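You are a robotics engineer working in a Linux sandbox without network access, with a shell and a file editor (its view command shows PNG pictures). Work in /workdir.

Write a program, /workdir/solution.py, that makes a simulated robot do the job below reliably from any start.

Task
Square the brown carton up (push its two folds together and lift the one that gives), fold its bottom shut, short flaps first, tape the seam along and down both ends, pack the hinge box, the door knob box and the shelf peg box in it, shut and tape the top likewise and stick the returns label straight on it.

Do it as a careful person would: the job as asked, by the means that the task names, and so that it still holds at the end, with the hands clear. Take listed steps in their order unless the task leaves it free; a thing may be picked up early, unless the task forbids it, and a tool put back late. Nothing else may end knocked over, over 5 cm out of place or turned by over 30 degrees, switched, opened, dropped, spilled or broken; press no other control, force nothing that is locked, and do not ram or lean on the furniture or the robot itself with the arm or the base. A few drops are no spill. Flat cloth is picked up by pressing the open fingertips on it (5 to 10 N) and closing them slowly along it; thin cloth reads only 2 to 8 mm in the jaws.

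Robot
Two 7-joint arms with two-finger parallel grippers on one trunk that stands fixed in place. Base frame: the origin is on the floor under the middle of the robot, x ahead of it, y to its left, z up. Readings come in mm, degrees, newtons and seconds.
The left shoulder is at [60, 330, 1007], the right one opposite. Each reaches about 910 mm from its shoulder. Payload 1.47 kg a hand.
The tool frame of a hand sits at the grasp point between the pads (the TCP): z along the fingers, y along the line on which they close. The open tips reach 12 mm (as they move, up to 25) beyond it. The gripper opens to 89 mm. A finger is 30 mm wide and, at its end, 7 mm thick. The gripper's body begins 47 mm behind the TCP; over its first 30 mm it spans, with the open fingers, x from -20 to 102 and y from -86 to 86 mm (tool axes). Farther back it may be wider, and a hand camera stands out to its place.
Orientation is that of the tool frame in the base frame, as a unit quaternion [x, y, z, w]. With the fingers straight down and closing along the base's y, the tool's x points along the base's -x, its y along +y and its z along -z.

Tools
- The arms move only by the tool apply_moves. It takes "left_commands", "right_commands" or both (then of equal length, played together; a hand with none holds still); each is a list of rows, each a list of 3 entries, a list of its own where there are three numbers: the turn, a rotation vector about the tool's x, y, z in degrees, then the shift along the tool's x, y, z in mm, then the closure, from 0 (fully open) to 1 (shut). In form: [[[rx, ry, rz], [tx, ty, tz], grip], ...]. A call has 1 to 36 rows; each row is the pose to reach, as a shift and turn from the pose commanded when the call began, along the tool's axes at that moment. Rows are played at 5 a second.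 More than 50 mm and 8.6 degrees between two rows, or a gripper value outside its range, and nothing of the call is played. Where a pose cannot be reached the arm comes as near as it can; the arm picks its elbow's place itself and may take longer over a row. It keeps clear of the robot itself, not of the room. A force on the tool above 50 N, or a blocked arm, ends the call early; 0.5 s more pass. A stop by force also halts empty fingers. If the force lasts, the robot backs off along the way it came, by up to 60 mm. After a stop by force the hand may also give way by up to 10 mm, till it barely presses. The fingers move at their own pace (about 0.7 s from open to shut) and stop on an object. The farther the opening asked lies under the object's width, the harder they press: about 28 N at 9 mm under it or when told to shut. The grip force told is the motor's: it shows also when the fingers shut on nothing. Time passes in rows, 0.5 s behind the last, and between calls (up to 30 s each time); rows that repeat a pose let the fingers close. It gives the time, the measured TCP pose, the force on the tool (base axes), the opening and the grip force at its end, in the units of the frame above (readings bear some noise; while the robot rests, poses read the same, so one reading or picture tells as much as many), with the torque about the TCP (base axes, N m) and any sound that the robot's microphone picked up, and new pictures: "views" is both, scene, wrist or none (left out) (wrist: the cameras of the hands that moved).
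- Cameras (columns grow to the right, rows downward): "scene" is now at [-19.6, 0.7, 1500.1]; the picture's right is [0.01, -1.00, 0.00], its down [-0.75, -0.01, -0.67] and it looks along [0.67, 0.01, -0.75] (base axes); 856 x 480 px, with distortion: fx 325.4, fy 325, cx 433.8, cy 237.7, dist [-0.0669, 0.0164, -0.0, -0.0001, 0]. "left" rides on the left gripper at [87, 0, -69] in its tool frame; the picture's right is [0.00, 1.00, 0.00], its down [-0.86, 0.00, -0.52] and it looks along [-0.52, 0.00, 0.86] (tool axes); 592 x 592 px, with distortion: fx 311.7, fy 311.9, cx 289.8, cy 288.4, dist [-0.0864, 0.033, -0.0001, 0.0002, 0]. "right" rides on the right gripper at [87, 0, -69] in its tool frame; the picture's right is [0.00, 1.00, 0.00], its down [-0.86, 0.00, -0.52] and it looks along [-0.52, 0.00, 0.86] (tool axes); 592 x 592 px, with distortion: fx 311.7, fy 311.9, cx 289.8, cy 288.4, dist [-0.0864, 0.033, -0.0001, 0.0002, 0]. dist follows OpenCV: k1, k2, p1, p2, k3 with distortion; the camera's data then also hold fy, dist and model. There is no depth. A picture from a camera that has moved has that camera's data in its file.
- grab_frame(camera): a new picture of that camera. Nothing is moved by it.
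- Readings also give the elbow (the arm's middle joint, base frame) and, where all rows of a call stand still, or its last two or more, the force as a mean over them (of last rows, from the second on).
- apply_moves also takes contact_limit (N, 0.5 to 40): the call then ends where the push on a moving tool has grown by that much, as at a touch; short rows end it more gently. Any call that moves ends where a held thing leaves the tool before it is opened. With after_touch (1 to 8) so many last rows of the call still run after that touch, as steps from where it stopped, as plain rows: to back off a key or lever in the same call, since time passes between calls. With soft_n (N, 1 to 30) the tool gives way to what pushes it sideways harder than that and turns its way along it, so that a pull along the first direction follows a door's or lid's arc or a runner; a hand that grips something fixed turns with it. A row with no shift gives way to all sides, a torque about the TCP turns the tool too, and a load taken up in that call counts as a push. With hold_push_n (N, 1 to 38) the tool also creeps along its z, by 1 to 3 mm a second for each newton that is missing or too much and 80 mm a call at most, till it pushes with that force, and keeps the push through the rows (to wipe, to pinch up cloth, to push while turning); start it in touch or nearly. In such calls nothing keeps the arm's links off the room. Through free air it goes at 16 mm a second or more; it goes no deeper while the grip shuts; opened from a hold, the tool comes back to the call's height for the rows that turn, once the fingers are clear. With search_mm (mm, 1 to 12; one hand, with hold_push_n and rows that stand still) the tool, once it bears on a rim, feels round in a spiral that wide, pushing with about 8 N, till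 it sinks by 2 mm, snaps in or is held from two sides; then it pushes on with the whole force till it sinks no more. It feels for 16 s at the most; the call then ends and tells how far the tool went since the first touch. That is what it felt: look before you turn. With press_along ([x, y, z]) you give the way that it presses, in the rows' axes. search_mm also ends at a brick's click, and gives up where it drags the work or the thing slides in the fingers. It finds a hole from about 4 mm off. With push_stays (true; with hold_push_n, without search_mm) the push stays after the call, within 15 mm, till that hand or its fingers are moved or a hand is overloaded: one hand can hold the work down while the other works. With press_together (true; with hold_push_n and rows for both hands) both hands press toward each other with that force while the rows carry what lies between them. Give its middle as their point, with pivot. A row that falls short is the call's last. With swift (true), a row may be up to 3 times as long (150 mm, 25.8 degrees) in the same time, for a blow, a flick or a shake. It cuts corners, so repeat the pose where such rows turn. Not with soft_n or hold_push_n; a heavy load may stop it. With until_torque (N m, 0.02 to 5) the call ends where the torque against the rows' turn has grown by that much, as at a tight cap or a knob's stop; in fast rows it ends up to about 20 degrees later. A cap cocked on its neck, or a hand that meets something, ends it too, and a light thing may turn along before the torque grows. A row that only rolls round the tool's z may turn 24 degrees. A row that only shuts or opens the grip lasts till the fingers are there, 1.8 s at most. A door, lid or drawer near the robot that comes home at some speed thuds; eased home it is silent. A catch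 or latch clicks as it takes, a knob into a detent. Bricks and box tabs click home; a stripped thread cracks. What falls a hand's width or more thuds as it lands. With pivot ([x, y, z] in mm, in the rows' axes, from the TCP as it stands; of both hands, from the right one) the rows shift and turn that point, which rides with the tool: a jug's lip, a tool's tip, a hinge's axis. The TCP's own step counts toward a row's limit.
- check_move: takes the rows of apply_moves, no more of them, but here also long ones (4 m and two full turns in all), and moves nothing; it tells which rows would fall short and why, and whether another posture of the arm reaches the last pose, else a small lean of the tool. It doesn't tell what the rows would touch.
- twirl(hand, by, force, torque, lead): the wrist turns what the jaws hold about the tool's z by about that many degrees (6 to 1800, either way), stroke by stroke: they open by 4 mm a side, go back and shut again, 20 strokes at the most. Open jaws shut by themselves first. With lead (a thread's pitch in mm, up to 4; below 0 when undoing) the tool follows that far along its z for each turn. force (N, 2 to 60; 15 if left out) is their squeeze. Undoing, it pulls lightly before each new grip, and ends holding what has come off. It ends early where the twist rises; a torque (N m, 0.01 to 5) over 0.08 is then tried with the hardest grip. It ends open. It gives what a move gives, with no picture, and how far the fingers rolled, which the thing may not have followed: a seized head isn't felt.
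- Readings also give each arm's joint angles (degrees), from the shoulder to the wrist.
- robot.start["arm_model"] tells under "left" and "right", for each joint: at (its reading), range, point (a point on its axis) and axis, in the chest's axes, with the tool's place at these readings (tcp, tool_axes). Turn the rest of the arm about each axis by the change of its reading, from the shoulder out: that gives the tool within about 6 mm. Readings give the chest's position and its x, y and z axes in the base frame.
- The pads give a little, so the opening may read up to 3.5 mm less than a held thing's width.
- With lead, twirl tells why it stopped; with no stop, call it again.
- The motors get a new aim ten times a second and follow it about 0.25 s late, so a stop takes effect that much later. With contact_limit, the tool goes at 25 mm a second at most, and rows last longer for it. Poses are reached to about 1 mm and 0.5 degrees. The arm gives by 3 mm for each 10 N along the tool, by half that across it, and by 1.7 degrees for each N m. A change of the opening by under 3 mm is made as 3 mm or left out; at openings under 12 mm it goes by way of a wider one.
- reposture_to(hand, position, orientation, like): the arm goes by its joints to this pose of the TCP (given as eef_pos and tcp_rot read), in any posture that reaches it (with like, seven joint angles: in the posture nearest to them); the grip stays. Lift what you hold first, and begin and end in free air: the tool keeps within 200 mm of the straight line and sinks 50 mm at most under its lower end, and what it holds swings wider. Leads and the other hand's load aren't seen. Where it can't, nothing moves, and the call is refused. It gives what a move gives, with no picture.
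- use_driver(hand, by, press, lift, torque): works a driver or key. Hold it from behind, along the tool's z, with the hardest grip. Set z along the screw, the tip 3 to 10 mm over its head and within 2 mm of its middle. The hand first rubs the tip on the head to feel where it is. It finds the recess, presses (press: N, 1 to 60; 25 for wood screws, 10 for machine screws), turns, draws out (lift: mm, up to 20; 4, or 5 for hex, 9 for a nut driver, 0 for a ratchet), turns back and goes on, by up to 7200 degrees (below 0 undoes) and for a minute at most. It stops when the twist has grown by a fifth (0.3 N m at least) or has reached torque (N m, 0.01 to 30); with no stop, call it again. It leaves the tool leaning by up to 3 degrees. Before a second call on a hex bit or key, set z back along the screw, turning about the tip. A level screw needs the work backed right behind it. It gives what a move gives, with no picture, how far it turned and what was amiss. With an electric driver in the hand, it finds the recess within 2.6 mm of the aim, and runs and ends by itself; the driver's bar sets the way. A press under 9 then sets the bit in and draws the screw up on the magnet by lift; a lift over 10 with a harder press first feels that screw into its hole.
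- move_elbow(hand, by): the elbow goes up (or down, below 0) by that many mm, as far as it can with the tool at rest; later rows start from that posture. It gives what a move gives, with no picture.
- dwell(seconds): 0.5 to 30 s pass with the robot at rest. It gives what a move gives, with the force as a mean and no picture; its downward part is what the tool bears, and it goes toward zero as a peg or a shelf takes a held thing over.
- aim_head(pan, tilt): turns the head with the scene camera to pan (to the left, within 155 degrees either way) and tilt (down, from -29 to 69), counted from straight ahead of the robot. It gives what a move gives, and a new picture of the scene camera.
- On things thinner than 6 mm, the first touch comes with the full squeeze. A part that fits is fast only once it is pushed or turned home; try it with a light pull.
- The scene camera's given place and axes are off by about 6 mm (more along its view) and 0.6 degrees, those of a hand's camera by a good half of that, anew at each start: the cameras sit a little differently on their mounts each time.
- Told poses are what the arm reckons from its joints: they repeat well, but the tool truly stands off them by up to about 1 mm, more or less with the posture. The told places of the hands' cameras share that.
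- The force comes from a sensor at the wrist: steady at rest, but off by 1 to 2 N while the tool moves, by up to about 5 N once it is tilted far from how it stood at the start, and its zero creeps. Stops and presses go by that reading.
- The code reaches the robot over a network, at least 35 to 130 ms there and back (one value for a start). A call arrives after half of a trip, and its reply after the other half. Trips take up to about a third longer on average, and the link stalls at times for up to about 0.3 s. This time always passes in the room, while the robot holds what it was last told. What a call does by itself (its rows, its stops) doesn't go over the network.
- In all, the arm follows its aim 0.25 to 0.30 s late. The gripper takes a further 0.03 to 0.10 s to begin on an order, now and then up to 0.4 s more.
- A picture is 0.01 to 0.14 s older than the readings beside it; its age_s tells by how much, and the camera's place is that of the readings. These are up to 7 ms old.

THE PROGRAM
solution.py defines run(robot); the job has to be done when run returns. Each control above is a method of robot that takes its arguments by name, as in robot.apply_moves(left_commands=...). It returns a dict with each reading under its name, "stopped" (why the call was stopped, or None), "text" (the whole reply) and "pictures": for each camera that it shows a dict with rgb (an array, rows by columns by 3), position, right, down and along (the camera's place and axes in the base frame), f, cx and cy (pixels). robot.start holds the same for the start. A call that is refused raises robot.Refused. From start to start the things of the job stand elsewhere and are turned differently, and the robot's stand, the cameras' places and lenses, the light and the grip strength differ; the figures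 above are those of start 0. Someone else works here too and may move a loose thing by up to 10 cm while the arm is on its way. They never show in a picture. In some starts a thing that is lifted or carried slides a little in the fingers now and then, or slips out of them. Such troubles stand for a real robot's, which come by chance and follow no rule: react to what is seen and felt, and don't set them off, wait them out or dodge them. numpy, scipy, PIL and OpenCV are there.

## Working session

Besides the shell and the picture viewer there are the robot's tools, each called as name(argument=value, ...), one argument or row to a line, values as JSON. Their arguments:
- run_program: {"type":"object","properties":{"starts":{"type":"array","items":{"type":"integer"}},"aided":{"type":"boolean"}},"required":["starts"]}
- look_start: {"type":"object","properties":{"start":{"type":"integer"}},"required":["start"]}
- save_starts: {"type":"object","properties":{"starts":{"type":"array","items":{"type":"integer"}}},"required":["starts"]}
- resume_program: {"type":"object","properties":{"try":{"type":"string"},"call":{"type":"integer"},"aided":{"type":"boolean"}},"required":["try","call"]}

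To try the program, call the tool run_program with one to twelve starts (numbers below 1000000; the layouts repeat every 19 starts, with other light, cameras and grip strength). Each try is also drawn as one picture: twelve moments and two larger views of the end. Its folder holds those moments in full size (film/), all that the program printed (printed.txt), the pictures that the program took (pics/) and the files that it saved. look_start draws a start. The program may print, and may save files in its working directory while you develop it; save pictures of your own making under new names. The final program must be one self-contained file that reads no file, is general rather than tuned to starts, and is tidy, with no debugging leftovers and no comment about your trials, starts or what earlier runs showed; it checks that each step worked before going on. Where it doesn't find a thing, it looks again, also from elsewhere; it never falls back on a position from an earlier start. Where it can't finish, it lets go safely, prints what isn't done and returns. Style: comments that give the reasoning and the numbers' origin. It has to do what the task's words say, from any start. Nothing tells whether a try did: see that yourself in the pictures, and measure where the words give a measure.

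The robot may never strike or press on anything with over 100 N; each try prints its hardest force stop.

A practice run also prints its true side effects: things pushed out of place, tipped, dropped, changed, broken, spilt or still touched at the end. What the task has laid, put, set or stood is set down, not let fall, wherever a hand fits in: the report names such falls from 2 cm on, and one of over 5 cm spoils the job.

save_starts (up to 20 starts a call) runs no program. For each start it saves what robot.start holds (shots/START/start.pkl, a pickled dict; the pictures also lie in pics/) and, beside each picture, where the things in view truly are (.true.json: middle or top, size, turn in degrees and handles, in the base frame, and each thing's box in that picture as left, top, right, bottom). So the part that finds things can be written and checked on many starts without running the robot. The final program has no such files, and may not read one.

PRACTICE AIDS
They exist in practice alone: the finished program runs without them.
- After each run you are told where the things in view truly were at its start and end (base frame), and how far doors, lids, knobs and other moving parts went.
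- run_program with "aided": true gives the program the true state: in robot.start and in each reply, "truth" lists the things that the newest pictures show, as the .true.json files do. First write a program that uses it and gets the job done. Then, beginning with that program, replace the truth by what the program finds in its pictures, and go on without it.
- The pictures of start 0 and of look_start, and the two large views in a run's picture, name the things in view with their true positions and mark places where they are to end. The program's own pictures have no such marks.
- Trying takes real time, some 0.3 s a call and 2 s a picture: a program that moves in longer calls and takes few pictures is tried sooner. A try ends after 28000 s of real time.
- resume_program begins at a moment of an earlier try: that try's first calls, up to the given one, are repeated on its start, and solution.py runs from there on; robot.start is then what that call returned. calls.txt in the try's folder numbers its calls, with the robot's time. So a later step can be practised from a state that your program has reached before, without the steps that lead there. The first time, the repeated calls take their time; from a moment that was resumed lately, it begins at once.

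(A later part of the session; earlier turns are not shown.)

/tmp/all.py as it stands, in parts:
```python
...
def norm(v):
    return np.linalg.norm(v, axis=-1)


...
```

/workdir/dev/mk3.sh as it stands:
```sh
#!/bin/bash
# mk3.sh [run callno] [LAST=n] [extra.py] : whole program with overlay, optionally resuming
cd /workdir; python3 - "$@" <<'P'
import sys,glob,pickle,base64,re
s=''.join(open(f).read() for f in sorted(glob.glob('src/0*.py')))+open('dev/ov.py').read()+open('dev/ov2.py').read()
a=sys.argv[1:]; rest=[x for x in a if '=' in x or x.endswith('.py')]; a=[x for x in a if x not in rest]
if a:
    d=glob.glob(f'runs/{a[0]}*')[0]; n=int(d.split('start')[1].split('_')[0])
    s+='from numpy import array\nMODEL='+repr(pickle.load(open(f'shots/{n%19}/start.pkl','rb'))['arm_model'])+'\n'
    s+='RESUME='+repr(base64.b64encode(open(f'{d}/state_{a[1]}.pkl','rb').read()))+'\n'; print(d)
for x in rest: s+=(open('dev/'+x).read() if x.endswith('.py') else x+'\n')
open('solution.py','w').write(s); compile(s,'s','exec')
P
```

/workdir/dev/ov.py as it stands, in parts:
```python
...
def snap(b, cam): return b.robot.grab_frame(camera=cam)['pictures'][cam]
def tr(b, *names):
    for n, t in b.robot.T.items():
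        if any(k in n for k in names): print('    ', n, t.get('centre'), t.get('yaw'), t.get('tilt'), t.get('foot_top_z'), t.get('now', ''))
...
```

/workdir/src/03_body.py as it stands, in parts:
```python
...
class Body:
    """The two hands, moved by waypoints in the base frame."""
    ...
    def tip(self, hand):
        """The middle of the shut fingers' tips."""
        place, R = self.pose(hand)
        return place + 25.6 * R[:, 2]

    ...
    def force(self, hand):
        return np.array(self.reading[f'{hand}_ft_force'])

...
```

```bash
cd /workdir && cat src/05_plan.py src/06_hands.py
```

```text
# ---------------------------------------------------------------- where to work

def patch(along, across):
    return block(along, across, (0,))


def room_round(parts):
    """For each cell of the plan, its distance from the parts; below 0 inside them."""
    filled = raster(parts)
    outside, inside = (cv2.distanceTransform(image, cv2.DIST_L2, 5) for image in (1 - filled, filled))
    return CELL * (np.minimum(outside, 999) - inside)


def least(room, parts, places=np.zeros((1, 3))):
    """The least value of a plan under the parts, for each of the places that they are moved to."""
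    corner = np.vstack(parts).min(0)[:2]
    cells = np.argwhere(raster(parts, corner, vec(900, 900))[::2, ::2]) * 2
    cells = cells + ((places[:, None, :2] + corner - PLAN_CORNER) / CELL).round().astype(int)
    cells = np.clip(cells, 0, np.array(room.shape) - 1)
    return room[cells[..., 0], cells[..., 1]].min(1)


class Site(Thing):
    """The room that a step takes on the bench, about the thing that it works on."""
    MARGIN = 25

    def __init__(self, room, stand, reach):
        super().__init__(lambda: room, [], (0, 0, 0), ())
        self.stand = stand      # what has to lie on the bench
        self.reach = reach      # a hand, where it has to get, and how far from its shoulder that may be

    def choose(self, wish, yaws, obstacles, bench, arms):
        """Takes the pose nearest to the wish (x, y, yaw) that leaves it room and is in reach."""
        room, off_bench = room_round(obstacles), room_round([bench])
        offsets = np.arange(-240, 241, 12)
        places = vec(*[(wish[0] + x, wish[1] + y, 0) for x in offsets for y in offsets])
        choices = []
        for yaw in yaws:
            self.state[:] = 0, 0, yaw
            lack = (np.maximum(0, self.MARGIN - least(room, self.corners(), places))
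                    + np.maximum(0, -least(-off_bench, self.put([self.stand]), places)))
            for hand, along, across, limit in self.reach:
                span = places + self.at(along, across, 0) - at_height(arms[hand].shoulder, 0)
                lack += np.maximum(0, norm(span) - limit)
            cost = 20 * lack + norm(places[:, :2] - wish[:2]) + 2 * abs(wrap(yaw - wish[2]))
            choices.append((cost.min(), *places[cost.argmin(), :2], yaw))
        self.state[:] = min(choices)[1:]
        return self


def squaring_site():
    """The flat carton, a hand at each fold, and the left hand coming for its near flap."""
    return Site([patch((-FLAT_HALF, FLAT_HALF), (-TUBE_HALF, TUBE_HALF)),
                 patch((-245, -FLAT_HALF), (-100, 25)), patch((FLAT_HALF, 250), (-20, 20)),
                 patch((-230, 0), (-280, -120))],
                patch((-200, 200), (-40, 40)), [(LEFT, -200, 0, 725), (RIGHT, 200, 0, 715), (LEFT, 0, -121, 820)])


def shearing_site():
    """The standing carton, its far wall held while the near one swings from side to side."""
    far = patch((-115, 115), (79, 79))
    swings = [np.vstack([far, far - (SHORT + 8) * heading(skew)]) for skew in (35, 65, 90, 115, 145)]
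    return Site(swings, patch((-110, 110), (-55, 79)), [(LEFT, -80, 77, 750), (RIGHT, 200, 0, 650)])


def taping_site():
    """The standing carton, and the gun's nose beyond both ends of its seam."""
    return Site([patch((-120, 120), (-90, 90)), patch((-260, 170), (-35, 35))],
                patch((-65, 65), (-45, 45)), [(LEFT, -60, 30, 720), (RIGHT, 112, 0, 690)])


def packing_site():
    """The carton as it turns over, the left hand beside it, and that hand's reach into it."""
    return Site([patch((-150, 150), (-80, 80)), patch((-30, 30), (80, 170))],
                patch((-85, 85), (-70, 70)), [(LEFT, 33, 6, 725)])


def hand_room(grasp, parts):
    """The least distance of the fingers, the knuckles and the body from what stands as high as they."""
    place, R, grip = grasp
    half = (1 - grip) * FULL_OPENING / 2
    hand = Thing(None, [], (*place[:2], yaw_of(R[:, 0])), ())
    return min(least(room_round([part for part in parts if part[:, 2].max() > place[2] + height]),
                     hand.put([patch(along, (-across, across))]))[0]
               for along, across, height in (((-16, 16), half + 14, -22), ((-18, 18), 50 + 0.8 * half, 20),
                                             ((-25, 105), 45, 50)))


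def parking_site():
    """A small box, and the open fingers on either side of it."""
    return Site([patch((-50, 50), (-30, 30)), patch((-15, 15), (-65, 65))],
                patch((-60, 60), (-40, 40)), [(LEFT, 0, 0, 690)])


# ---------------------------------------------------------------- how the hands meet the work

def leaning(towards, degrees, camera_side):
    """Fingers down, their tips ahead in a level direction."""
    return frame(towards * sin(degrees) - UP * cos(degrees), camera_side)


def riding(pose, thing, goal):
    """The way of a hand that keeps its hold while a thing slides and turns to a goal."""
    return [shifted(swung(pose, thing.place, UP, wrap(goal.yaw - thing.yaw) * share),
                    (goal.place - thing.place) * share) for share in np.linspace(0, 1, 9)]


def is_at(thing, goal, distance, degrees):
    return norm(thing.place - goal.place) < distance and abs(wrap(thing.yaw - goal.yaw)) < degrees


def squaring_ways(flat, left_tip, right_tip):
    """The left tips stay behind their fold; the right ones ride up with the fold that gives."""
    ways = {LEFT: [], RIGHT: []}
    # The squeeze is what the arms give by under the push: most of it goes into starting the
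    # creases. The fingers lean away from the rising walls, the right tips creep under the
    # corner, and both hands drift to the right to make room for the left one's lean.
    for skew, squeeze, left_lean, right_lean, under in (
            (2, 8, 7, 8, 0), (3.2, 12, 7, 8, 0), (3.5, 22, 7, 8, 0), (8, 20, 7, 8, 0),
            (13, 13, 7, 8, 0), (20, 9, 7, 8, 0), (30, 7, 7, 10, 1), (40, 5, 10, 15, 3),
            (50, 3, 18, 20, 5), (60, 2, 28, 25, 8), (75, 1, 38, 30, 10), (88, 0, 45, 35, 12),
            (96, 0, 48, 35, 12)):
        wall = flat.along * cos(skew) + UP * sin(skew)
        drift = flat.along * 0.8 * SHORT * (1 - cos(skew))
        ways[LEFT].append(fingertips(
            left_tip + drift + flat.along * squeeze + UP * (7 * sin(left_lean) - 0.8),
            leaning(flat.along, left_lean, -flat.across)))
        ways[RIGHT].append(fingertips(
            right_tip + drift - flat.along * (squeeze + SHORT) + wall * (SHORT - under) - UP * 5.2,
            leaning(-flat.along, right_lean, flat.across)))
    return ways


def at_flap(hinge, out, fold, radius):
    """Where fingertips meet a flap, and its outer normal there. A flap that leans out
    is lifted by its edge, with the tips as far under that as when it stands upright."""
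    if fold < 0:
        return hinge + FLAP * (UP * cos(fold) - out * sin(fold)) - UP * (FLAP - radius), out
    return hinge + radius * (UP * cos(fold) - out * sin(fold)), out * cos(fold) + UP * sin(fold)


def pushing(place, normal, R):
    """Shut fingers on a face; their tips' edges lie 13 from the middle, and half the card is 2."""
    return fingertips(place + normal * (2 + 13 * abs(normal @ R[:, 0])), R)


def rearward(carton):
    """Back along the seam, but not quite: the wrist cannot turn the camera right at its shoulder."""
    return heading(carton.yaw + 196)


def short_flap_way(carton, rim, hand):
    """Card springs back by about 72 degrees, so a flap folded by 166 stays level. At the end the
    finger lies along the flap and presses on its hinge, which centres a carton that has slid."""
    out, now = -SIDE[hand] * carton.along, min(carton.state[4 if hand == LEFT else 5], 60)
    camera_side = rearward(carton) if hand == LEFT else out
    way = [pushing(*at_flap(carton.place + 112 * out + (rim - 3) * UP, out, fold,
                            np.interp(fold, (120, 166), (56, 51))),
                   leaning(-out, np.interp(fold, (0, 70, 115, 166), (0, 18, 18, 12)), camera_side))
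           for fold in np.linspace(now - 15, 166, 19)]
    return [*way, shifted(way[-1], 4 * out)]


def long_flap_ways(carton, rim):
    """The right hand folds its flap ahead. The left one, a little open, folds its own with the
    outer finger and ends astride the seam, so that it alone holds both flaps down."""
    def left(fold):
        place, normal = at_flap(carton.at(-75, 77, rim), carton.across, fold, 57)
        return fingertips(place + 2 * normal - 17 * carton.across + 4 * UP,
                          leaning(carton.along, 15, rearward(carton)), 34)

    def right(fold):
        return pushing(*at_flap(carton.at(-5, -77, rim), -carton.across, fold, 52),
                       leaning(carton.across, 35, -carton.across))

    start = np.minimum(carton.state[6:], 45) - 8
    keys = np.maximum([start, (-25, -25), (0, 0), (15, 15), (40, 45), (45, 90), (70, 94), (90, 94),
                       (97, 94)], start)
    folds = np.vstack([np.linspace(a, b, 5)[1:] for a, b in zip(keys, keys[1:]) if (a != b).any()])
    return {LEFT: [shifted(left(start[0]), 6 * carton.across), *map(left, folds[:, 0])],
            RIGHT: [shifted(right(start[1]), -6 * carton.across), *map(right, folds[:, 1])]}


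def on_wall(middle, hand, raised, up=UP, half=75):
    """Both open fingertips on a long wall of a carton that lies along x. The hand is raised
    from the wall's normal towards `up`, and rolls on the tips' edges, 13 from their middle."""
    inward = -SIDE[hand] * Y
    R = frame(inward * cos(raised) - up * sin(raised), inward * sin(raised) + up * cos(raised))
    return middle - inward * half + 13 * np.sign(raised) * (up - R[:, 0]) - 13 * R[:, 2], R, 0


def box_grasp(box, name, side, along=0):
    """Across its width, 15 down from its top; the lean lifts the camera clear of the rest."""
    _, _, width, height = BOXES[name]
    side = box.along * np.sign(box.along @ side)
    return fingertips(box.at(along, 0, BENCH + height - 15), leaning(side, 6, side), width + 22)


def pitch_of(R):
    """How far the fingers lean towards the camera's side."""
    return np.degrees(np.arctan2(R[2, 0], -R[2, 2]))


# The gun is held slantwise from behind, its handle against the palm, which bears its weight.
GUN_GRIP = vec(35, 0, 2), frame(vec(sin(47), 0, -cos(47)), X)
LEG = 42                        # how far down each end the roller goes


def with_gun(grip, carton, top, track):
    """The tool's way for a track of the gun: its roller's middle along the seam and over the
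    top, and how far its handle leans from upright towards the robot, the way that it travels."""
    way = []
    for along, over, lean in track:
        nose = carton.along * sin(lean) - UP * cos(lean)
        axes = np.column_stack([nose, np.cross(nose, carton.across), -carton.across])
        way.append((carton.at(along, 0, top + over) + axes @ (grip[0] - ROLLER), axes @ grip[1]))
    return way


def label_grip(along, pitch, side):
    """Fingers along a label, one above it and one under it, the camera to its left or right."""
    return frame(along * cos(pitch) - UP * sin(pitch), side * np.cross(UP, along))
```

```bash
cd /workdir && cat src/04_vision.py
```

```text
# ---------------------------------------------------------------- seeing

BENCH = 720     # height of the bench top


def ramp(value, none, full):
    return np.clip((value - none) / (full - none), 0, 1)


class View:
    """One picture, its camera's geometry, and maps of the colours that matter."""

    def __init__(self, picture, mount):
        self.picture = picture
        self.mount = mount      # the camera's slip on its mount: 3 shifts, 3 turns
        rows, columns = picture['rgb'].shape[:2]
        # in a hand's square picture the gripper's own body fills the lowest sixth
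        self.size = vec(columns, rows * (0.84 if rows == columns else 1))
        self.maps = self.colour_maps()

    def camera(self, mount=None):
        mount = self.mount if mount is None else mount
        axes = np.column_stack([self.picture[name] for name in ('right', 'down', 'along')])
        slip = Rotation.from_rotvec(mount[3:], degrees=True).as_matrix()
        return self.picture['position'] + axes @ mount[:3], axes @ slip

    def pixels(self, points, mount=None):
        place, axes = self.camera(mount)
        local = (points - place) @ axes
        flat = np.clip(local[..., :2] / np.maximum(local[..., 2:], 1), -3, 3)
        pic, r2 = self.picture, (flat ** 2).sum(-1, keepdims=True)
        k1, k2, _, _, k3 = pic['dist']      # the tangential terms stay far under a pixel
        flat = flat * (1 + r2 * (k1 + r2 * (k2 + r2 * k3)))
        return flat * (pic['f'], pic['fy']) + (pic['cx'], pic['cy'])

    def inside(self, pixels):
        return ((pixels > 3) & (pixels < self.size - 4)).all(-1)

    @staticmethod
    def sample(image, pixels):
        pixels = np.clip(pixels, -9, 9999).astype(np.float32)
        return cv2.remap(image, pixels[..., 0], pixels[..., 1], cv2.INTER_LINEAR)

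    def colour_maps(self):
        """0 to 1 per pixel for each colour, with the grey bench as the white balance."""
        rgb = cv2.GaussianBlur(self.picture['rgb'].astype(np.float32), (0, 0), 0.6) + 6
        pixels = self.pixels(plan_points(BENCH, 8))
        seen = self.sample(rgb, pixels)[self.inside(pixels)]
        if len(seen) < 200:
            seen = rgb[::8, ::8].reshape(-1, 3)
        tint = np.ptp(seen, axis=1) / seen.max(1)
        dull = seen[(tint < 0.3) & (seen.mean(1) > 60) & (seen.mean(1) < 200)]
        grey = np.median(dull, axis=0) if len(dull) else vec(128, 128, 128)
        hue, sat, value = cv2.split(cv2.cvtColor(rgb / grey.astype(np.float32), cv2.COLOR_RGB2HSV))

        def near(middle, half):
            return ramp(np.abs(wrap(hue - middle)), half + 6, half)

        return {'card': near(36, 13) * ramp(sat, 0.08, 0.45) * ramp(value, 0.25, 0.4),
                'red': near(4, 13) * ramp(sat, 0.15, 0.5),
                'green': near(122, 35) * ramp(sat, 0.1, 0.33),
                'blue': near(217, 15) * ramp(sat, 0.22, 0.48),
                'white': ramp(value, 1.05, 1.5) * ramp(sat, 0.35, 0.2),
                'grey': ramp(sat, 0.25, 0.15) * ramp(value, 0.3, 0.5),
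                'dark': ramp(value, 0.6, 0.3)}

    def shows(self, colour, points):
        """How much of a colour the picture has at these points in the room."""
        pixels = self.pixels(np.atleast_2d(points)[None] if np.ndim(points) < 3 else points)
        return self.sample(self.maps[colour], pixels) * self.inside(pixels)

    def warmth(self, points):
        """The logarithm of red over blue at these points, which neither shade nor exposure changes."""
        pixels = self.pixels(np.array([points]))
        rgb = self.sample(self.picture['rgb'].astype(np.float32), pixels)[0] + 6
        return np.where(self.inside(pixels)[0], np.log(rgb[:, 0] / rgb[:, 2]), np.nan)

    def scale(self, place):
        """Pixels for each mm at a place."""
        return self.picture['f'] / norm(place - self.camera()[0])


PLAN_CORNER, PLAN_SIZE, CELL = vec(330, -860), vec(640, 1360), 4    # what the arms can reach


def plan_points(z, cell=CELL):
    y, x = np.meshgrid(np.arange(0, PLAN_SIZE[1], cell), np.arange(0, PLAN_SIZE[0], cell))
    return np.stack([x + PLAN_CORNER[0], y + PLAN_CORNER[1], np.full_like(x, z)], -1)


def raster(parts, corner=PLAN_CORNER, size=PLAN_SIZE):
    """1 in the plan's cells that lie under one of the convex parts."""
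    image = np.zeros((size // CELL).astype(int), np.uint8)
    for part in parts:
        cells = np.round((part[:, :2] - corner) / CELL).astype(np.int32)
        cv2.fillConvexPoly(image, cv2.convexHull(cells[:, ::-1].copy()), 1)
    return image


def overhead(views, colour, z):
    """A colour's map on the level z, as the mean of the views whose fingers hide it not."""
    points, total, count = plan_points(z), 0, 0
    for view in views:
        clear = view.inside(view.pixels(points)) - view.shows('dark', points)
        total, count = total + clear * view.shows(colour, points), count + clear
    return total / np.maximum(count, 0.5)


def block(x, y, z):
    """The corners of a block that spans the three ranges."""
    return vec(*[(a, b, c) for a in x for b in y for c in z])


class Thing:
    """A thing as convex parts. Its state is x, y, yaw and what else shapes it."""

    def __init__(self, parts, colours, state, doubt):
        self.parts = parts                  # the rest of the state -> corners of each part
        self.colours = colours
        self.state = np.array(state, float)
        self.doubt = np.array(doubt, float)     # how far each number may be off
        self.match = 0.0                    # share of its outline that the pictures showed

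    place = property(lambda self: vec(*self.state[:2], 0))
    yaw = property(lambda self: self.state[2])
    along = property(lambda self: heading(self.state[2]))
    across = property(lambda self: heading(self.state[2] + 90))

    def at(self, along, across, z):
        return self.place + along * self.along + across * self.across + z * UP

    def put(self, parts):
        """Parts given in its own frame, where they are in the room."""
        return [self.place + part @ (self.along, self.across, UP) for part in parts]

    def corners(self):
        return self.put(self.parts(*self.state[3:]))

    def moved(self, x, y, yaw, *shape):
        state = (x, y, yaw, *shape, *self.state[3 + len(shape):])
        return Thing(self.parts, self.colours, state, self.doubt)

    def outline(self, view):
        """Points round its silhouette, as weights on its corners, with their outward normals."""
        place, axes = view.camera()
        parts = self.corners()
        local = (np.vstack(parts) - place) @ axes
        flat = local[:, :2] / np.maximum(local[:, 2:], 1) * view.picture['f']
        edges, first = [], 0
        for index, part in enumerate(parts):
            ring = first + cv2.convexHull(flat[first:first + len(part)].astype(np.float32),
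                                          returnPoints=False)[:, 0]
            sides = flat[np.roll(ring, -1)] - flat[ring]
            normals = sides[:, ::-1] * (1, -1) / (norm(sides)[:, None] + 1e-9)
            edges.append((index, ring, sides, normals))
            first += len(part)
        weights, outward, one = [], [], np.eye(len(flat))
        for index, ring, sides, normals in edges:
            for a, b, side, normal in zip(ring, np.roll(ring, -1), sides, normals):
                count = int(min(norm(side) / 4 + 0.5, 30))
                t = (np.arange(count)[:, None] + 0.5) / max(count, 1)
                mix = one[a] * (1 - t) + one[b] * t
                for other, others_ring, _, others_normals in edges:
                    if other != index:
                        beyond = (mix @ flat + 3 * normal)[:, None] - flat[others_ring]
                        mix = mix[((beyond * others_normals).sum(-1) > 0).any(1)]
                weights.append(mix)
                outward.append(np.tile(normal, (len(mix), 1)))
        return np.vstack(weights), np.vstack(outward)

    def edges_in(self, view, reach):
        """Where the picture has the thing's colour end, within reach (mm) of its outline."""
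        weights, normals = self.outline(view)
        points = weights @ np.vstack(self.corners())
        pixels = view.pixels(points)
        shown = view.inside(pixels)
        weights, normals, pixels = weights[shown], normals[shown], pixels[shown]
        if not len(pixels):
            return weights, normals, pixels, np.zeros(0)
        span = max(2.5, reach * view.scale(points.mean(0)))
        offsets = np.arange(-span - 2, span + 2.1, 0.5)
        rays = pixels[:, None] + offsets[:, None] * normals[:, None]
        profile = np.minimum(1, sum(view.sample(view.maps[c], rays) for c in self.colours))
        fall = profile[:, :-6] - profile[:, 6:]     # over three pixels, a blurred edge's width
        best = (fall * (1 - 0.3 * (offsets[3:-3] / span) ** 2)).argmax(1)
        rows, window = np.arange(len(best)), best[:, None] + np.arange(6)
        slope = np.maximum(profile[:, :-1] - profile[:, 1:], 0)[rows[:, None], window] ** 2 + 1e-9
        offset = (slope * (offsets[window] + 0.25)).sum(1) / slope.sum(1)
        return weights, normals, pixels + offset[:, None] * normals, ramp(fall[rows, best], 0.15, 0.5)


def fit(things, views, reach=16, mounts=()):
    """Moves the things' outlines onto the pictures' edges, ignoring what hides them.

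    The given camera mounts, pairs of (slip, doubt), are fitted along with them.
    """
    unknowns = [(thing.state, thing.doubt) for thing in things] + list(mounts)
    before = np.concatenate([values for values, _ in unknowns])
    doubt = np.concatenate([doubt for _, doubt in unknowns])
    cuts = np.cumsum([len(values) for values, _ in unknowns])[:-1]

    def put(numbers):
        for (values, _), new in zip(unknowns, np.split(numbers, cuts)):
            values[:] = new

    def gaps(numbers):
        put(numbers)
        corners = {thing: np.vstack(thing.corners()) for thing in things}
        return np.concatenate([((view.pixels(weights @ corners[thing]) - seen) * normals).sum(1)
                               for thing, view, weights, normals, seen, _ in found])

    now = before.copy()
    for span in np.geomspace(reach, 3, 6):
        found = [(thing, view, *thing.edges_in(view, span)) for thing in things for view in views]
        sharp = np.concatenate([entry[-1] for entry in found])
        gap = gaps(now)
        J = np.column_stack([gaps(now + step) - gap for step in np.diag(doubt / 100)]) * 100
        change = np.zeros(len(now))
        for tolerance in np.geomspace(span / 2, max(span / 8, 0.6), 4):
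            # neighbouring samples share their errors, so each counts for a third
            trust = sharp / (1 + ((gap + J @ change) / tolerance) ** 2) ** 2 / 3
            change = np.linalg.solve(J.T @ (J * trust[:, None]) + np.eye(len(now)),
                                     (before - now) / doubt - J.T @ (trust * gap))
        now += change * doubt
        put(now)
    gap = np.split(np.abs(gaps(now)), np.cumsum([len(entry[-1]) for entry in found]))
    for thing in things:        # an edge agrees within 1.5 pixels or 1.2 mm
        agrees = np.concatenate([entry[-1] * (off < max(1.5, 1.2 * entry[1].scale(thing.at(0, 0, BENCH))))
                                 for entry, off in zip(found, gap) if entry[0] is thing])
        thing.match = agrees.sum() / max(20, len(agrees))


def best_fit(guesses, views, reach=16):
    for guess in guesses:
        fit([guess], views, reach)
    return max(guesses, key=lambda guess: guess.match)


def search(thing, views, bench, taken):
    """Finds a low thing anywhere: where its colour best fills its shape and ends round it."""
    level = np.vstack(thing.corners())[:, 2].max()
    seen = overhead(views, thing.colours[0], level) * (raster([bench]) > raster(taken))
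    yaws, scores, guesses = range(-180, 180, 10), [], []
    for yaw in yaws:
        shape = raster(thing.moved(0, 0, yaw).corners(), vec(-248, -248), vec(500, 500))
        ring = cv2.dilate(shape, np.ones((9, 9))) - shape
        scores.append(cv2.filter2D(seen, -1, shape / shape.sum() - ring / ring.sum(),
                                   borderType=cv2.BORDER_CONSTANT))
    scores, points = np.array(scores), plan_points(0)
    for _ in range(5):      # look-alikes, such as the white leaflet, lose on their outlines
        index, *cell = np.unravel_index(scores.argmax(), scores.shape)
        guesses.append(thing.moved(*points[tuple(cell)][:2], yaws[index]))
        scores[:, norm(points - guesses[-1].place) < 70] = -1
    return best_fit(guesses, views)


def bench_top(views):
    """Points that span the largest grey patch, kept off its rim, where the red floor shows."""
    grey = cv2.erode((overhead(views, 'grey', BENCH) > 0.6).astype(np.uint8), np.ones((7, 7)))
    count, patches, stats, _ = cv2.connectedComponentsWithStats(grey)
    require(count > 1, 'the bench is not in view')
    return plan_points(BENCH)[patches == 1 + stats[1:, cv2.CC_STAT_AREA].argmax()]


# ---------------------------------------------------------------- the things
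# Their sizes are measured on the things themselves.

LONG, SHORT, FLAP = 220, 150, 75        # the carton's walls from fold to fold, and its flaps
FLAT_HALF, TUBE_HALF = 187, 126.5       # flat: middle to fold, middle to the flaps' edges
# The long flaps' hinges while it stands on its top flaps, and once it is turned over;
# the short flaps' hinges lie 3 lower, and the shut flaps' face 2 higher.
BOTTOM_RIM, TOP_RIM = BENCH + 177, BENCH + 103
BOXES = {'hinge box': ('blue', 100, 52, 36), 'door knob box': ('green', 70, 45, 38),
         'shelf peg box': ('red', 65, 42, 30)}
LABEL_LENGTH, LABEL_WIDTH, FEEDER_TOP = 114, 76, BENCH + 75
FEEDER = [block((-57, 57), (-38, 38), (FEEDER_TOP,)), block((-34, 84), (-55, 55), (BENCH + 30,))]
HANDLE_HEIGHT = BENCH + 29
ROLLER = vec(235, -34, 0)               # in the gun's frame, from the handle's middle


def disc(x, y, z, radius):
    return vec(*[vec(x, y, z) + radius * heading(a) for a in range(0, 360, 15)])


GUN = [block((-58, 72), (-11, 11), (BENCH,)), disc(130, 27, BENCH, 56),
       block((60, 250), (-50, 0), (BENCH,))]


def flat_carton():
    """Its yaw runs from the fold beside the upper short wall to the other fold."""
    parts = [block((-FLAT_HALF, FLAT_HALF), (-50, 50), (1, 10)),
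             block((-33, 183), (-TUBE_HALF, TUBE_HALF), (9, 13)),
             block((-183, 33), (-TUBE_HALF, TUBE_HALF), (0, 4)),
             block((-183, -39), (-124, 124), (4, 10)), block((39, 183), (-124, 124), (2, 8))]
    return Thing(lambda: [part + BENCH * UP for part in parts], ['card'], (0, 0, 0), (20, 20, 8))


def lying_tube(place, yaw, skew):
    """Its place is the middle of the long wall that it lies on."""
    def parts(skew):
        wall = vec(cos(skew), 0, sin(skew))
        return [block((-LONG / 2 - 2, LONG / 2 + 2), (-TUBE_HALF, TUBE_HALF), (-2, SHORT + 3))
                @ (X, Y, wall) + (BENCH + 4) * UP]
    return Thing(parts, ['card'], (*place[:2], yaw, skew), (20, 20, 8, 15))


def standing_carton(rim, place, yaw, skew=90, flaps=(0, 0, 0, 0)):
    """Its yaw runs along the seam, away from the robot. The upper flaps are the near and far
    short ones, then the left and right long ones; at 0 they stand up, at 90 they are shut."""
    def parts(skew, *flaps):
        short, end, card = heading(skew), heading(skew - 90), 4 / max(sin(skew), 0.3)
        walls = block(vec(-1, 1) * (LONG / 2 + card), vec(-1, 1) * (SHORT / 2 + card), (BENCH, rim))
        hinges = [(side * 112 * X + (rim - 3) * UP, side * end, 72 * short) for side in (-1, 1)]
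        hinges += [(side * 77 * short + rim * UP, side * Y, 108 * X) for side in (1, -1)]
        return [walls @ (X, short, UP)] + [
            hinge + block((-1, 1), (0, FLAP), (-2, 2))
            @ (half, UP * cos(fold) - out * sin(fold), out * cos(fold) + UP * sin(fold))
            for (hinge, out, half), fold in zip(hinges, flaps)]
    return Thing(parts, ['card'], (*place[:2], yaw, skew, *flaps), (20, 20, 8, 6, 12, 12, 12, 12))


def small_box(name, floor=BENCH):
    colour, length, width, height = BOXES[name]
    body = block((-length / 2, length / 2), (-width / 2, width / 2), (floor, floor + height))
    return Thing(lambda: [body], [colour, 'white'], (0, 0, 0), (15, 15, 20))


def label_sheet(z):
    sheet = block((-LABEL_LENGTH / 2, LABEL_LENGTH / 2), (-LABEL_WIDTH / 2, LABEL_WIDTH / 2), (z,))
    return Thing(lambda: [sheet], ['white'], (0, 0, 0), (15, 15, 10))


def tape_gun():
    """Its red parts: the handle, whose middle is its place, and the roll's hub."""
    handle = block((-57.5, 72), (-10, 10), (HANDLE_HEIGHT - 15, HANDLE_HEIGHT + 15))
    hub = disc(130, 27, HANDLE_HEIGHT + 25.5, 36.5)
    return Thing(lambda: [handle, hub], ['red'], (0, 0, 0), (15, 15, 8))
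```

View /workdir/runs/063_start10/film.png

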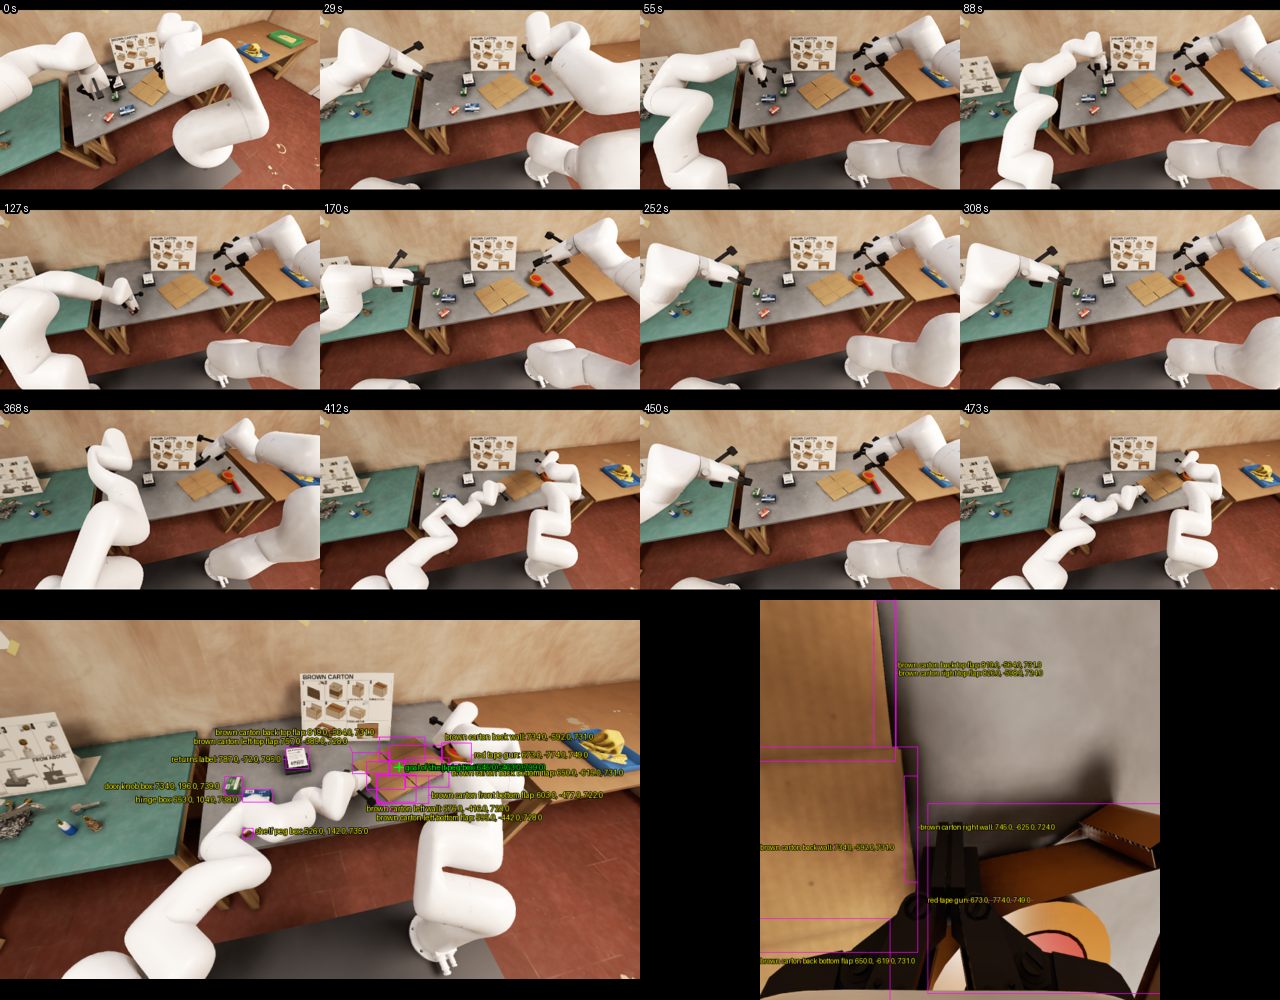

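```bash
cd /workdir && cat dev/ov.py dev/ov2.py; sed -n 95,140p runs/063_start10/calls.txt | cut -c1-200; ls runs/063_start10 | head -40
```

```text
# ================================================================ DEV OVERLAY
import sys, pickle, base64, zlib, time, traceback
np.set_printoptions(precision=1, suppress=True, linewidth=200)
sys.stdout = open('log.txt', 'w', buffering=1)
class Spy:
    def __init__(s, robot, n=0):
        s.r = robot; s.n = n; s.start = robot.start; s.Refused = robot.Refused; s.T = {}; s.t = 0; s.keep = True; s.last = robot.start
    def __getattr__(s, name):
        f = getattr(s.r, name)
        def call(**kw):
            try: rep = f(**kw)
            except s.r.Refused as e:
                print(f'  REFUSED after #{s.n} {name}', str(e)[:200]); raise
            s.n += 1
            s.t = rep.get('time_s', s.t)
            if 'left_eef_pos' in rep: s.last = rep
            if rep.get('stopped') and 'as much as' not in rep['stopped']: print(f'  STOP #{s.n}', rep['stopped'][:64])
            if 'heard:' in rep['text'] and set(rep['text'].partition('heard:')[2].partition('\n')[0].replace(',', ' ').split()) - {'rip', 'snap'}: print(f'  #{s.n} heard:', rep['text'].partition('heard:')[2].partition('\n')[0])
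            for cam, pic in (rep.get('pictures') or {}).items():
                s.T.update({t['name']: t for t in rep.get('truth') or []})
                if s.keep:
                    cv2.imwrite(f'{s.n:04d}_{cam}.png', pic['rgb'][:, :, ::-1])
                    pickle.dump(({k: v for k, v in pic.items() if k != 'rgb'}, rep.get('truth')), open(f'{s.n:04d}_{cam}.pkl', 'wb'))
            return rep
        return call
def say(b, tag, hands=HANDS):
    print(f'  {tag} #{b.robot.n} t={b.robot.t:.0f}', *[f"|{h[0]} p={b.pose(h)[0].round()} e={b.pose(h)[0]-b.aim[h][0]} F={b.force(h)}" + (f" w={b.width(h)}" if 0.3 < b.width(h) < 88 else '') for h in hands])
def snap(b, cam): return b.robot.grab_frame(camera=cam)['pictures'][cam]
def tr(b, *names):
    for n, t in b.robot.T.items():
        if any(k in n for k in names): print('    ', n, t.get('centre'), t.get('yaw'), t.get('tilt'), t.get('foot_top_z'), t.get('now', ''))
_cp = Body.change_posture
def _cp2(b, hand, way):
    n, q0 = b.robot.n, b.joints(hand)[0]; _cp(b, hand, way)
    st = b.burden(hand, b.joints(hand), b.aim[hand], way)[0]
    if b.robot.n > n and st > 6: print(f'  hops #{n}+{b.robot.n - n} {hand[0]}', q0.round().astype(int), '->', b.joints(hand)[0].round().astype(int), f'strain {st:.1f}')
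    elif st > 6: print(f'  STRAIN #{n} {hand[0]} {st:.1f}', q0.round().astype(int))
Body.change_posture = _cp2
import io, marshal, types
def _dump(o):
    class P(pickle.Pickler):
        def persistent_id(s, x):
            if isinstance(x, type) and globals().get(x.__name__) is x: return ('g', x.__name__)
            if isinstance(x, types.FunctionType) and x.__globals__ is globals(): return ('f', marshal.dumps(x.__code__), _dump([c.cell_contents for c in x.__closure__ or ()]))
    f = io.BytesIO(); P(f).dump(o); return f.getvalue()
def _load(b):
    class U(pickle.Unpickler):
        def persistent_load(s, p):
            return globals()[p[1]] if p[0] == 'g' else types.FunctionType(marshal.loads(p[1]), globals(), closure=tuple(types.CellType(v) for v in _load(p[2])))
    return U(io.BytesIO(b)).load()
def true_carton(T, c):
    if 'brown carton' not in T: return ''
    t = T['brown carton']; p = vec(*t['centre']); yaw = c.yaw + wrap(t['yaw'] - c.yaw, 180)
    th = [T[k]['now'] if 'back' not in k else 180 - T[k]['now'] for k in (f'brown carton {w} wall' for w in ('left', 'right', 'back')) if k in T]; th = th[0] if th else np.nan
    flipped = abs(wrap(t['yaw'] - c.yaw)) > 90; fl = ''
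    if len(c.state) == 3: p = p + 75 * heading(yaw)
    elif len(c.state) > 4:
        if flipped: th = 180 - th
        p = p + 75 * heading(yaw + (90 if th != th else th)); e = 'top' if flipped else 'bottom'
        fl = [int(T[k]['now']) if k in T else '?' for k in (f'brown carton {w} {e} flap' for w in (('right', 'left') if flipped else ('left', 'right')) + ('back', 'front'))]
    return f"err {c.state[:3] - (*p[:2], yaw)} th={th:.0f} {fl} z={t['centre'][2]:.0f} tilt={t['tilt']}".replace("'", '')
_sc = Job.see_carton
def _sc2(j, *rivals, views=None):
    fresh = j.seen is not j.carton or views or rivals
    if not views and j.seen is not j.carton: j.robot.T = {}
    exp = j.carton; t0 = time.process_time()
    try: c = _sc(j, *rivals, views=views)
    finally: open(f'{j.robot.n:04d}_fit.pkl', 'wb').write(_dump((exp, rivals, j.carton, [v.picture['n'] for v in views or j.views], j.mounts)))
    if fresh and (c.match < .55 or norm(c.place - exp.place) > 16 or abs(c.yaw - exp.yaw) > 6 or VERBOSE or (len(c.state) > 3 and np.abs(c.state[3:] - np.resize(exp.state[3:], len(c.state) - 3)).max() > 16)): print(f'  see #{j.robot.n} m={c.match:.2f} {c.state.round().astype(int)} d={norm(c.place - exp.place):.0f}/{c.yaw - exp.yaw:.0f}', true_carton(j.robot.T, c))
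    return c
Job.see_carton = _sc2
_fa = Job.find_again
def _fa2(j, thing, views, taken=()):
    c = _fa(j, thing, views, taken)
    if norm(c.place - thing.place) > 6 or c.match < .4: print(f'  again #{j.robot.n} {c.colours[0]} m={c.match:.2f} {c.state} moved {norm(c.place - thing.place):.0f}')
    return c
Job.find_again = _fa2
_lk = Job.look
def _lk2(j, *cams):
    out = []
    for c in cams: out += _lk(j, c); out[-1].picture['n'] = f'{j.robot.n:04d}_{c}'
    return out
Job.look = _lk2
_cs = Job.choose_sites
def _cs2(j):
    _cs(j); print('  found', *[f'{t.state.round().astype(int)}{t.match:.2f}' for t in (j.gun, j.carton, j.label, *j.boxes.values())]); print('  sites', *[s.state.round().astype(int) for s in j.sites.values()])
Job.choose_sites = _cs2
_st = Job.steps
RESUME = None
def _st2(j):
    def wrapped(i, text, step):
        def f():
            print(f'[{i}] #{j.robot.n}', end=' ')
            S = {k: v for k, v in vars(j).items() if k not in ('robot', 'body', 'views', 'seen')}
            if S['bench'] is not None: S['bench'] = np.c_[cv2.convexHull(S['bench'][:, :2].astype(np.float32))[:, 0]] @ np.eye(3)[:2]
            open(f'state_{j.robot.n}.pkl', 'wb').write(pickle.dumps((j.robot.n, i, _dump((S, j.body.aim, j.body.load)))))
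            if i >= LAST: raise SystemExit
            try: step()
            except Trouble as e:
                print(f'  trouble #{j.robot.n}', j.body.pose(LEFT)[0].round(), j.body.pose(RIGHT)[0].round(), end=' '); j.robot.grab_frame(camera='scene'); TROUBLES.append(e)
                if len(TROUBLES) > ALLOW: print('TROUBLE', e); raise SystemExit
                raise
        return f
    first = 0
    if RESUME:
        j.robot.n, first, blob = pickle.loads(base64.b64decode(RESUME)); S, j.body.aim, j.body.load = _load(blob); vars(j).update(S)
    return [(t, wrapped(i, t, s)) for i, (t, s) in enumerate(_st(j))][first:]
Job.steps = _st2
_run = run; T0 = time.time(); LAST = 99; ALLOW = 0; VERBOSE = 0; TROUBLES = []
def run(robot):
    if RESUME: robot.start['arm_model'] = MODEL
    try: _run(Spy(robot))
    except SystemExit: pass
    except Exception: traceback.print_exc(file=sys.stdout)
    print('end wall', round(time.time() - T0))
_pr = Body.press
def _pr2(b, hand, newtons, unloaded, way=-UP):
    p, n = b.aim[hand][0], b.robot.n; _pr(b, hand, newtons, unloaded, way)
    if (way[2] == 0 and not 7 < (b.aim[hand][0] - p) @ way < 17) or abs((b.aim[hand][0] - p) @ way) > 30: print(f'  press #{n}+{b.robot.n - n} {hand[0]} went {(b.aim[hand][0] - p) @ way:.1f}')
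Body.press = _pr2

_rg = Job.return_gun; G = {}
def gun_in_hand(j, tag):
    j.robot.T = {}; j.look(RIGHT); t = j.robot.T.get('red tape gun'); p, R = j.body.pose(RIGHT)
    if t:
        g = np.r_[R.T @ (vec(*t['centre']) - p), R.T @ (vec(*t['handles'][0]) - p)]
        if tag == 'taken': G[0] = g
        elif G and norm(g - G[0]) > 5: print(f'  gun {tag} #{j.robot.n} slid', g - G[0])
def _rg2(j): gun_in_hand(j, 'end'); _rg(j)
Job.return_gun = _rg2
_tg = Job.take_gun
def _tg2(j):
    g = _tg(j); gun_in_hand(j, 'taken'); return g
Job.take_gun = _tg2
_dr = Job.drag
def _dr2(j, hand, thing, goal, over, n): print(f'  drag #{j.robot.n} {thing.colours[0]} {thing.state[:3].round()}->{goal.state[:3].round()}'); _dr(j, hand, thing, goal, over, n)
Job.drag = _dr2
_ts = Job.take_stock
def _ts2(j): _ts(j); print(f'  stock #{j.robot.n}', *[f'{t.state.round().astype(int)}{t.match:.2f}' for t in (j.gun, *j.boxes.values())])
Job.take_stock = _ts2
95 146.3 s apply_moves
96 146.4 s grab_frame
97 146.5 s grab_frame
98 146.6 s grab_frame
99 147.8 s apply_moves
100 151.9 s apply_moves
101 156.6 s apply_moves
102 157.4 s apply_moves
103 158.2 s apply_moves
104 159.1 s apply_moves
105 159.9 s apply_moves
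106 162.3 s apply_moves
107 163.7 s apply_moves
108 166.8 s apply_moves
109 169.6 s apply_moves
110 169.7 s grab_frame
111 169.8 s grab_frame
112 170.0 s grab_frame
113 171.9 s apply_moves
114 174.0 s reposture_to
115 178.4 s apply_moves
116 183.5 s apply_moves
117 186.7 s apply_moves
118 187.6 s apply_moves
119 191.0 s apply_moves
120 192.1 s apply_moves
121 193.7 s apply_moves
122 196.1 s apply_moves
123 200.4 s apply_moves
124 207.0 s apply_moves
125 209.8 s apply_moves
126 211.7 s apply_moves
127 213.3 s apply_moves
128 215.7 s apply_moves
129 218.8 s apply_moves
130 220.4 s reposture_to
131 221.9 s reposture_to
132 224.5 s apply_moves
133 224.6 s grab_frame
134 224.7 s grab_frame
135 224.8 s grab_frame
136 225.0 s grab_frame
137 226.7 s apply_moves
138 227.5 s apply_moves
139 228.3 s apply_moves
140 229.2 s apply_moves
0001_scene.pkl
0001_scene.png
0013_left.pkl
0013_left.png
0014_right.pkl
0014_right.png
0016_left.pkl
0016_left.png
0017_right.pkl
0017_right.png
0019_left.pkl
0019_left.png
0020_right.pkl
0020_right.png
0023_scene.pkl
0023_scene.png
0026_left.pkl
0026_left.png
0029_left.pkl
0029_left.png
0032_left.pkl
0032_left.png
0037_scene.pkl
0037_scene.png
0045_left.pkl
0045_left.png
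0046_right.pkl
0046_right.png
0048_left.pkl
0048_left.png
0049_right.pkl
0049_right.png
0051_left.pkl
0051_left.png
0052_right.pkl
0052_right.png
0055_scene.pkl
0055_scene.png
0058_left.pkl
0058_left.png
```

```bash
cd /workdir && python3 - <<'E'
s=open('dev/ov.py').read()
s=s.replace("""            if 'left_eef_pos' in rep: s.last = rep
""","""            if 'left_eef_pos' in rep:
                s.last = rep
                if name != 'grab_frame':
                    def tipof(h):
                        R = Rotation.from_quat(rep[f'{h}_tcp_rot']).as_matrix(); return np.array(rep[f'{h}_eef_pos']) + 25.6 * R[:, 2]
                    TRACE.write(f"#{s.n} t={s.t:.0f} {name[:3]} " + ' '.join(f"|{h[0]} {tipof(h)} F={np.array(rep[h + '_ft_force'])} w={rep[h + '_width']}" for h in HANDS if f'{h}_commands' in kw or kw.get('hand') == h or norm(np.array(rep[h + '_ft_force'])) > 4) + (' STOP' if rep.get('stopped') else '') + '\\n')
""")
s=s.replace("class Spy:","TRACE = open('trace.txt', 'w', buffering=1)\nclass Spy:")
open('dev/ov.py','w').write(s)
E
cat > dev/x_sq.py <<'E'

_mv = Body.move
def _mv2(b, ways, step=45, swing=8, **o):
    n = len(next(iter(ways.values())))
    if len(ways) == 2 and ((n == 5 and step == 3) or (n == 8 and step == 6)):
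        for i in range(n):
            _mv(b, {h: w[i:i + 1] for h, w in ways.items()}, step, swing, **o)
            print(f'  row{i} #{b.robot.n}', *[f"|{h[0]} tip={b.tip(h)} e={b.tip(h) - b.aim[h][0] - 25.6 * b.aim[h][1][:, 2]} F={b.force(h)}" for h in HANDS])
            if n == 5 or i == 1:
                b.robot.T = {}; snap(b, 'right'); snap(b, 'left'); tr(b, 'left wall', 'back wall')
        return
    return _mv(b, ways, step, swing, **o)
Body.move = _mv2
E
ls runs/063_start13/state* ; dev/mk3.sh 063_start13 38 LAST=3 ALLOW=0 x_sq.py
```

```text
runs/063_start13/state_0.pkl
runs/063_start13/state_138.pkl
runs/063_start13/state_173.pkl
runs/063_start13/state_19.pkl
runs/063_start13/state_195.pkl
runs/063_start13/state_38.pkl
runs/063_start13/state_87.pkl
runs/063_start13
```

resume_program(
  try="063_start13",
  call=38,
  aided=true,
)

```text
start 13: the program ran to its end; ended at 120 s after 50 calls; force stops 0; side effects: returns gun was pushed out of place; picture: runs/064_start13/film.png
truly, at the start (base frame, mm): brown carton middle [534.0, -228.0, 722.0], turned -65.0 degrees; hinge box middle [549.0, -6.0, 738.0], turned -105.0 degrees; brown carton inside top [494.0, -247.0, 798.0], turned -65.0 degrees; door knob box middle [715.0, 141.0, 739.0], turned 173.0 degrees; shelf peg box middle [451.0, 109.0, 735.0], turned 72.0 degrees; returns label middle [723.0, 14.0, 795.0], turned -90.0 degrees; brown carton left bottom flap middle [442.0, -232.0, 728.0], turned to 0.0 degrees (shut 90.0, open 0.0); brown carton front bottom flap middle [453.0, -266.0, 722.0], turned to 0.0 degrees (shut 90.0, open 0.0); brown carton left wall middle [519.0, -196.0, 728.0], turned to 2.0 degrees (shut 90.0, open 0.0); brown carton back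 bottom flap middle [517.0, -401.0, 731.0], turned to 0.0 degrees (shut 90.0, open 0.0); brown carton back wall middle [597.0, -364.0, 731.0], turned to 178.0 degrees (shut 90.0, open 0.0); brown carton left top flap middle [596.0, -160.0, 728.0], turned to 0.0 degrees (shut 90.0, open 0.0); brown carton front top flap middle [614.0, -190.0, 722.0], turned to 0.0 degrees (shut 90.0, open 0.0); brown carton back top flap middle [678.0, -326.0, 731.0], turned to 0.0 degrees (shut 90.0, open 0.0); label feeder middle [749.0, 14.0, 757.0], turned -90.0 degrees; red tape gun middle [612.0, -606.0, 749.0], turned 10.0 degrees
truly, at the end (base frame, mm): brown carton middle [587.0, -339.0, 722.0], turned -65.0 degrees; hinge box middle [584.0, 135.0, 738.0], turned -102.0 degrees; brown carton inside top [546.0, -358.0, 798.0], turned -65.0 degrees; door knob box middle [715.0, 141.0, 739.0], turned 173.0 degrees; shelf peg box middle [451.0, 109.0, 735.0], turned 72.0 degrees; returns label middle [723.0, 14.0, 795.0], turned -90.0 degrees; brown carton left bottom flap middle [495.0, -343.0, 728.0], turned to 0.0 degrees (shut 90.0, open 0.0); brown carton front bottom flap middle [506.0, -377.0, 722.0], turned to 0.0 degrees (shut 90.0, open 0.0); brown carton back bottom flap middle [570.0, -512.0, 731.0], turned to 0.0 degrees (shut 90.0, open 0.0); brown carton left wall middle [572.0, -307.0, 728.0], turned to 2.0 degrees (shut 90.0, open 0.0); brown carton back wall middle [650.0, -475.0, 731.0], turned to 178.0 degrees (shut 90.0, open 0.0)
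truly, parts that move: brown carton left bottom flap turns from 90 (shut) to 0 (open) degrees: 0 at the start, 0 to 0 on the way, 0 at the end; brown carton front bottom flap turns from 90 (shut) to 0 (open) degrees: 0 at the start, 0 to 0 on the way, 0 at the end; brown carton left wall turns from 90 (shut) to 0 (open) degrees: 2 at the start, 2 to 2 on the way, 2 at the end; brown carton back bottom flap turns from 90 (shut) to 0 (open) degrees: 0 at the start, 0 to 0 on the way, 0 at the end; brown carton back wall turns from 90 (shut) to 0 (open) degrees: 178 at the start, 178 to 178 on the way, 178 at the end; brown carton left top flap turns from 90 (shut) to 0 (open) degrees: 0 at the start, 0 to 0 on the way, 0 at the end; brown carton front top flap turns from 90 (shut) to 0 (open) degrees: 0 at the start, 0 to 0 on the way, 0 at the end; brown carton back top flap turns from 90 (shut) to 0 (open) degrees: 0 at the start, 0 to 0 on the way, 0 at the end
```

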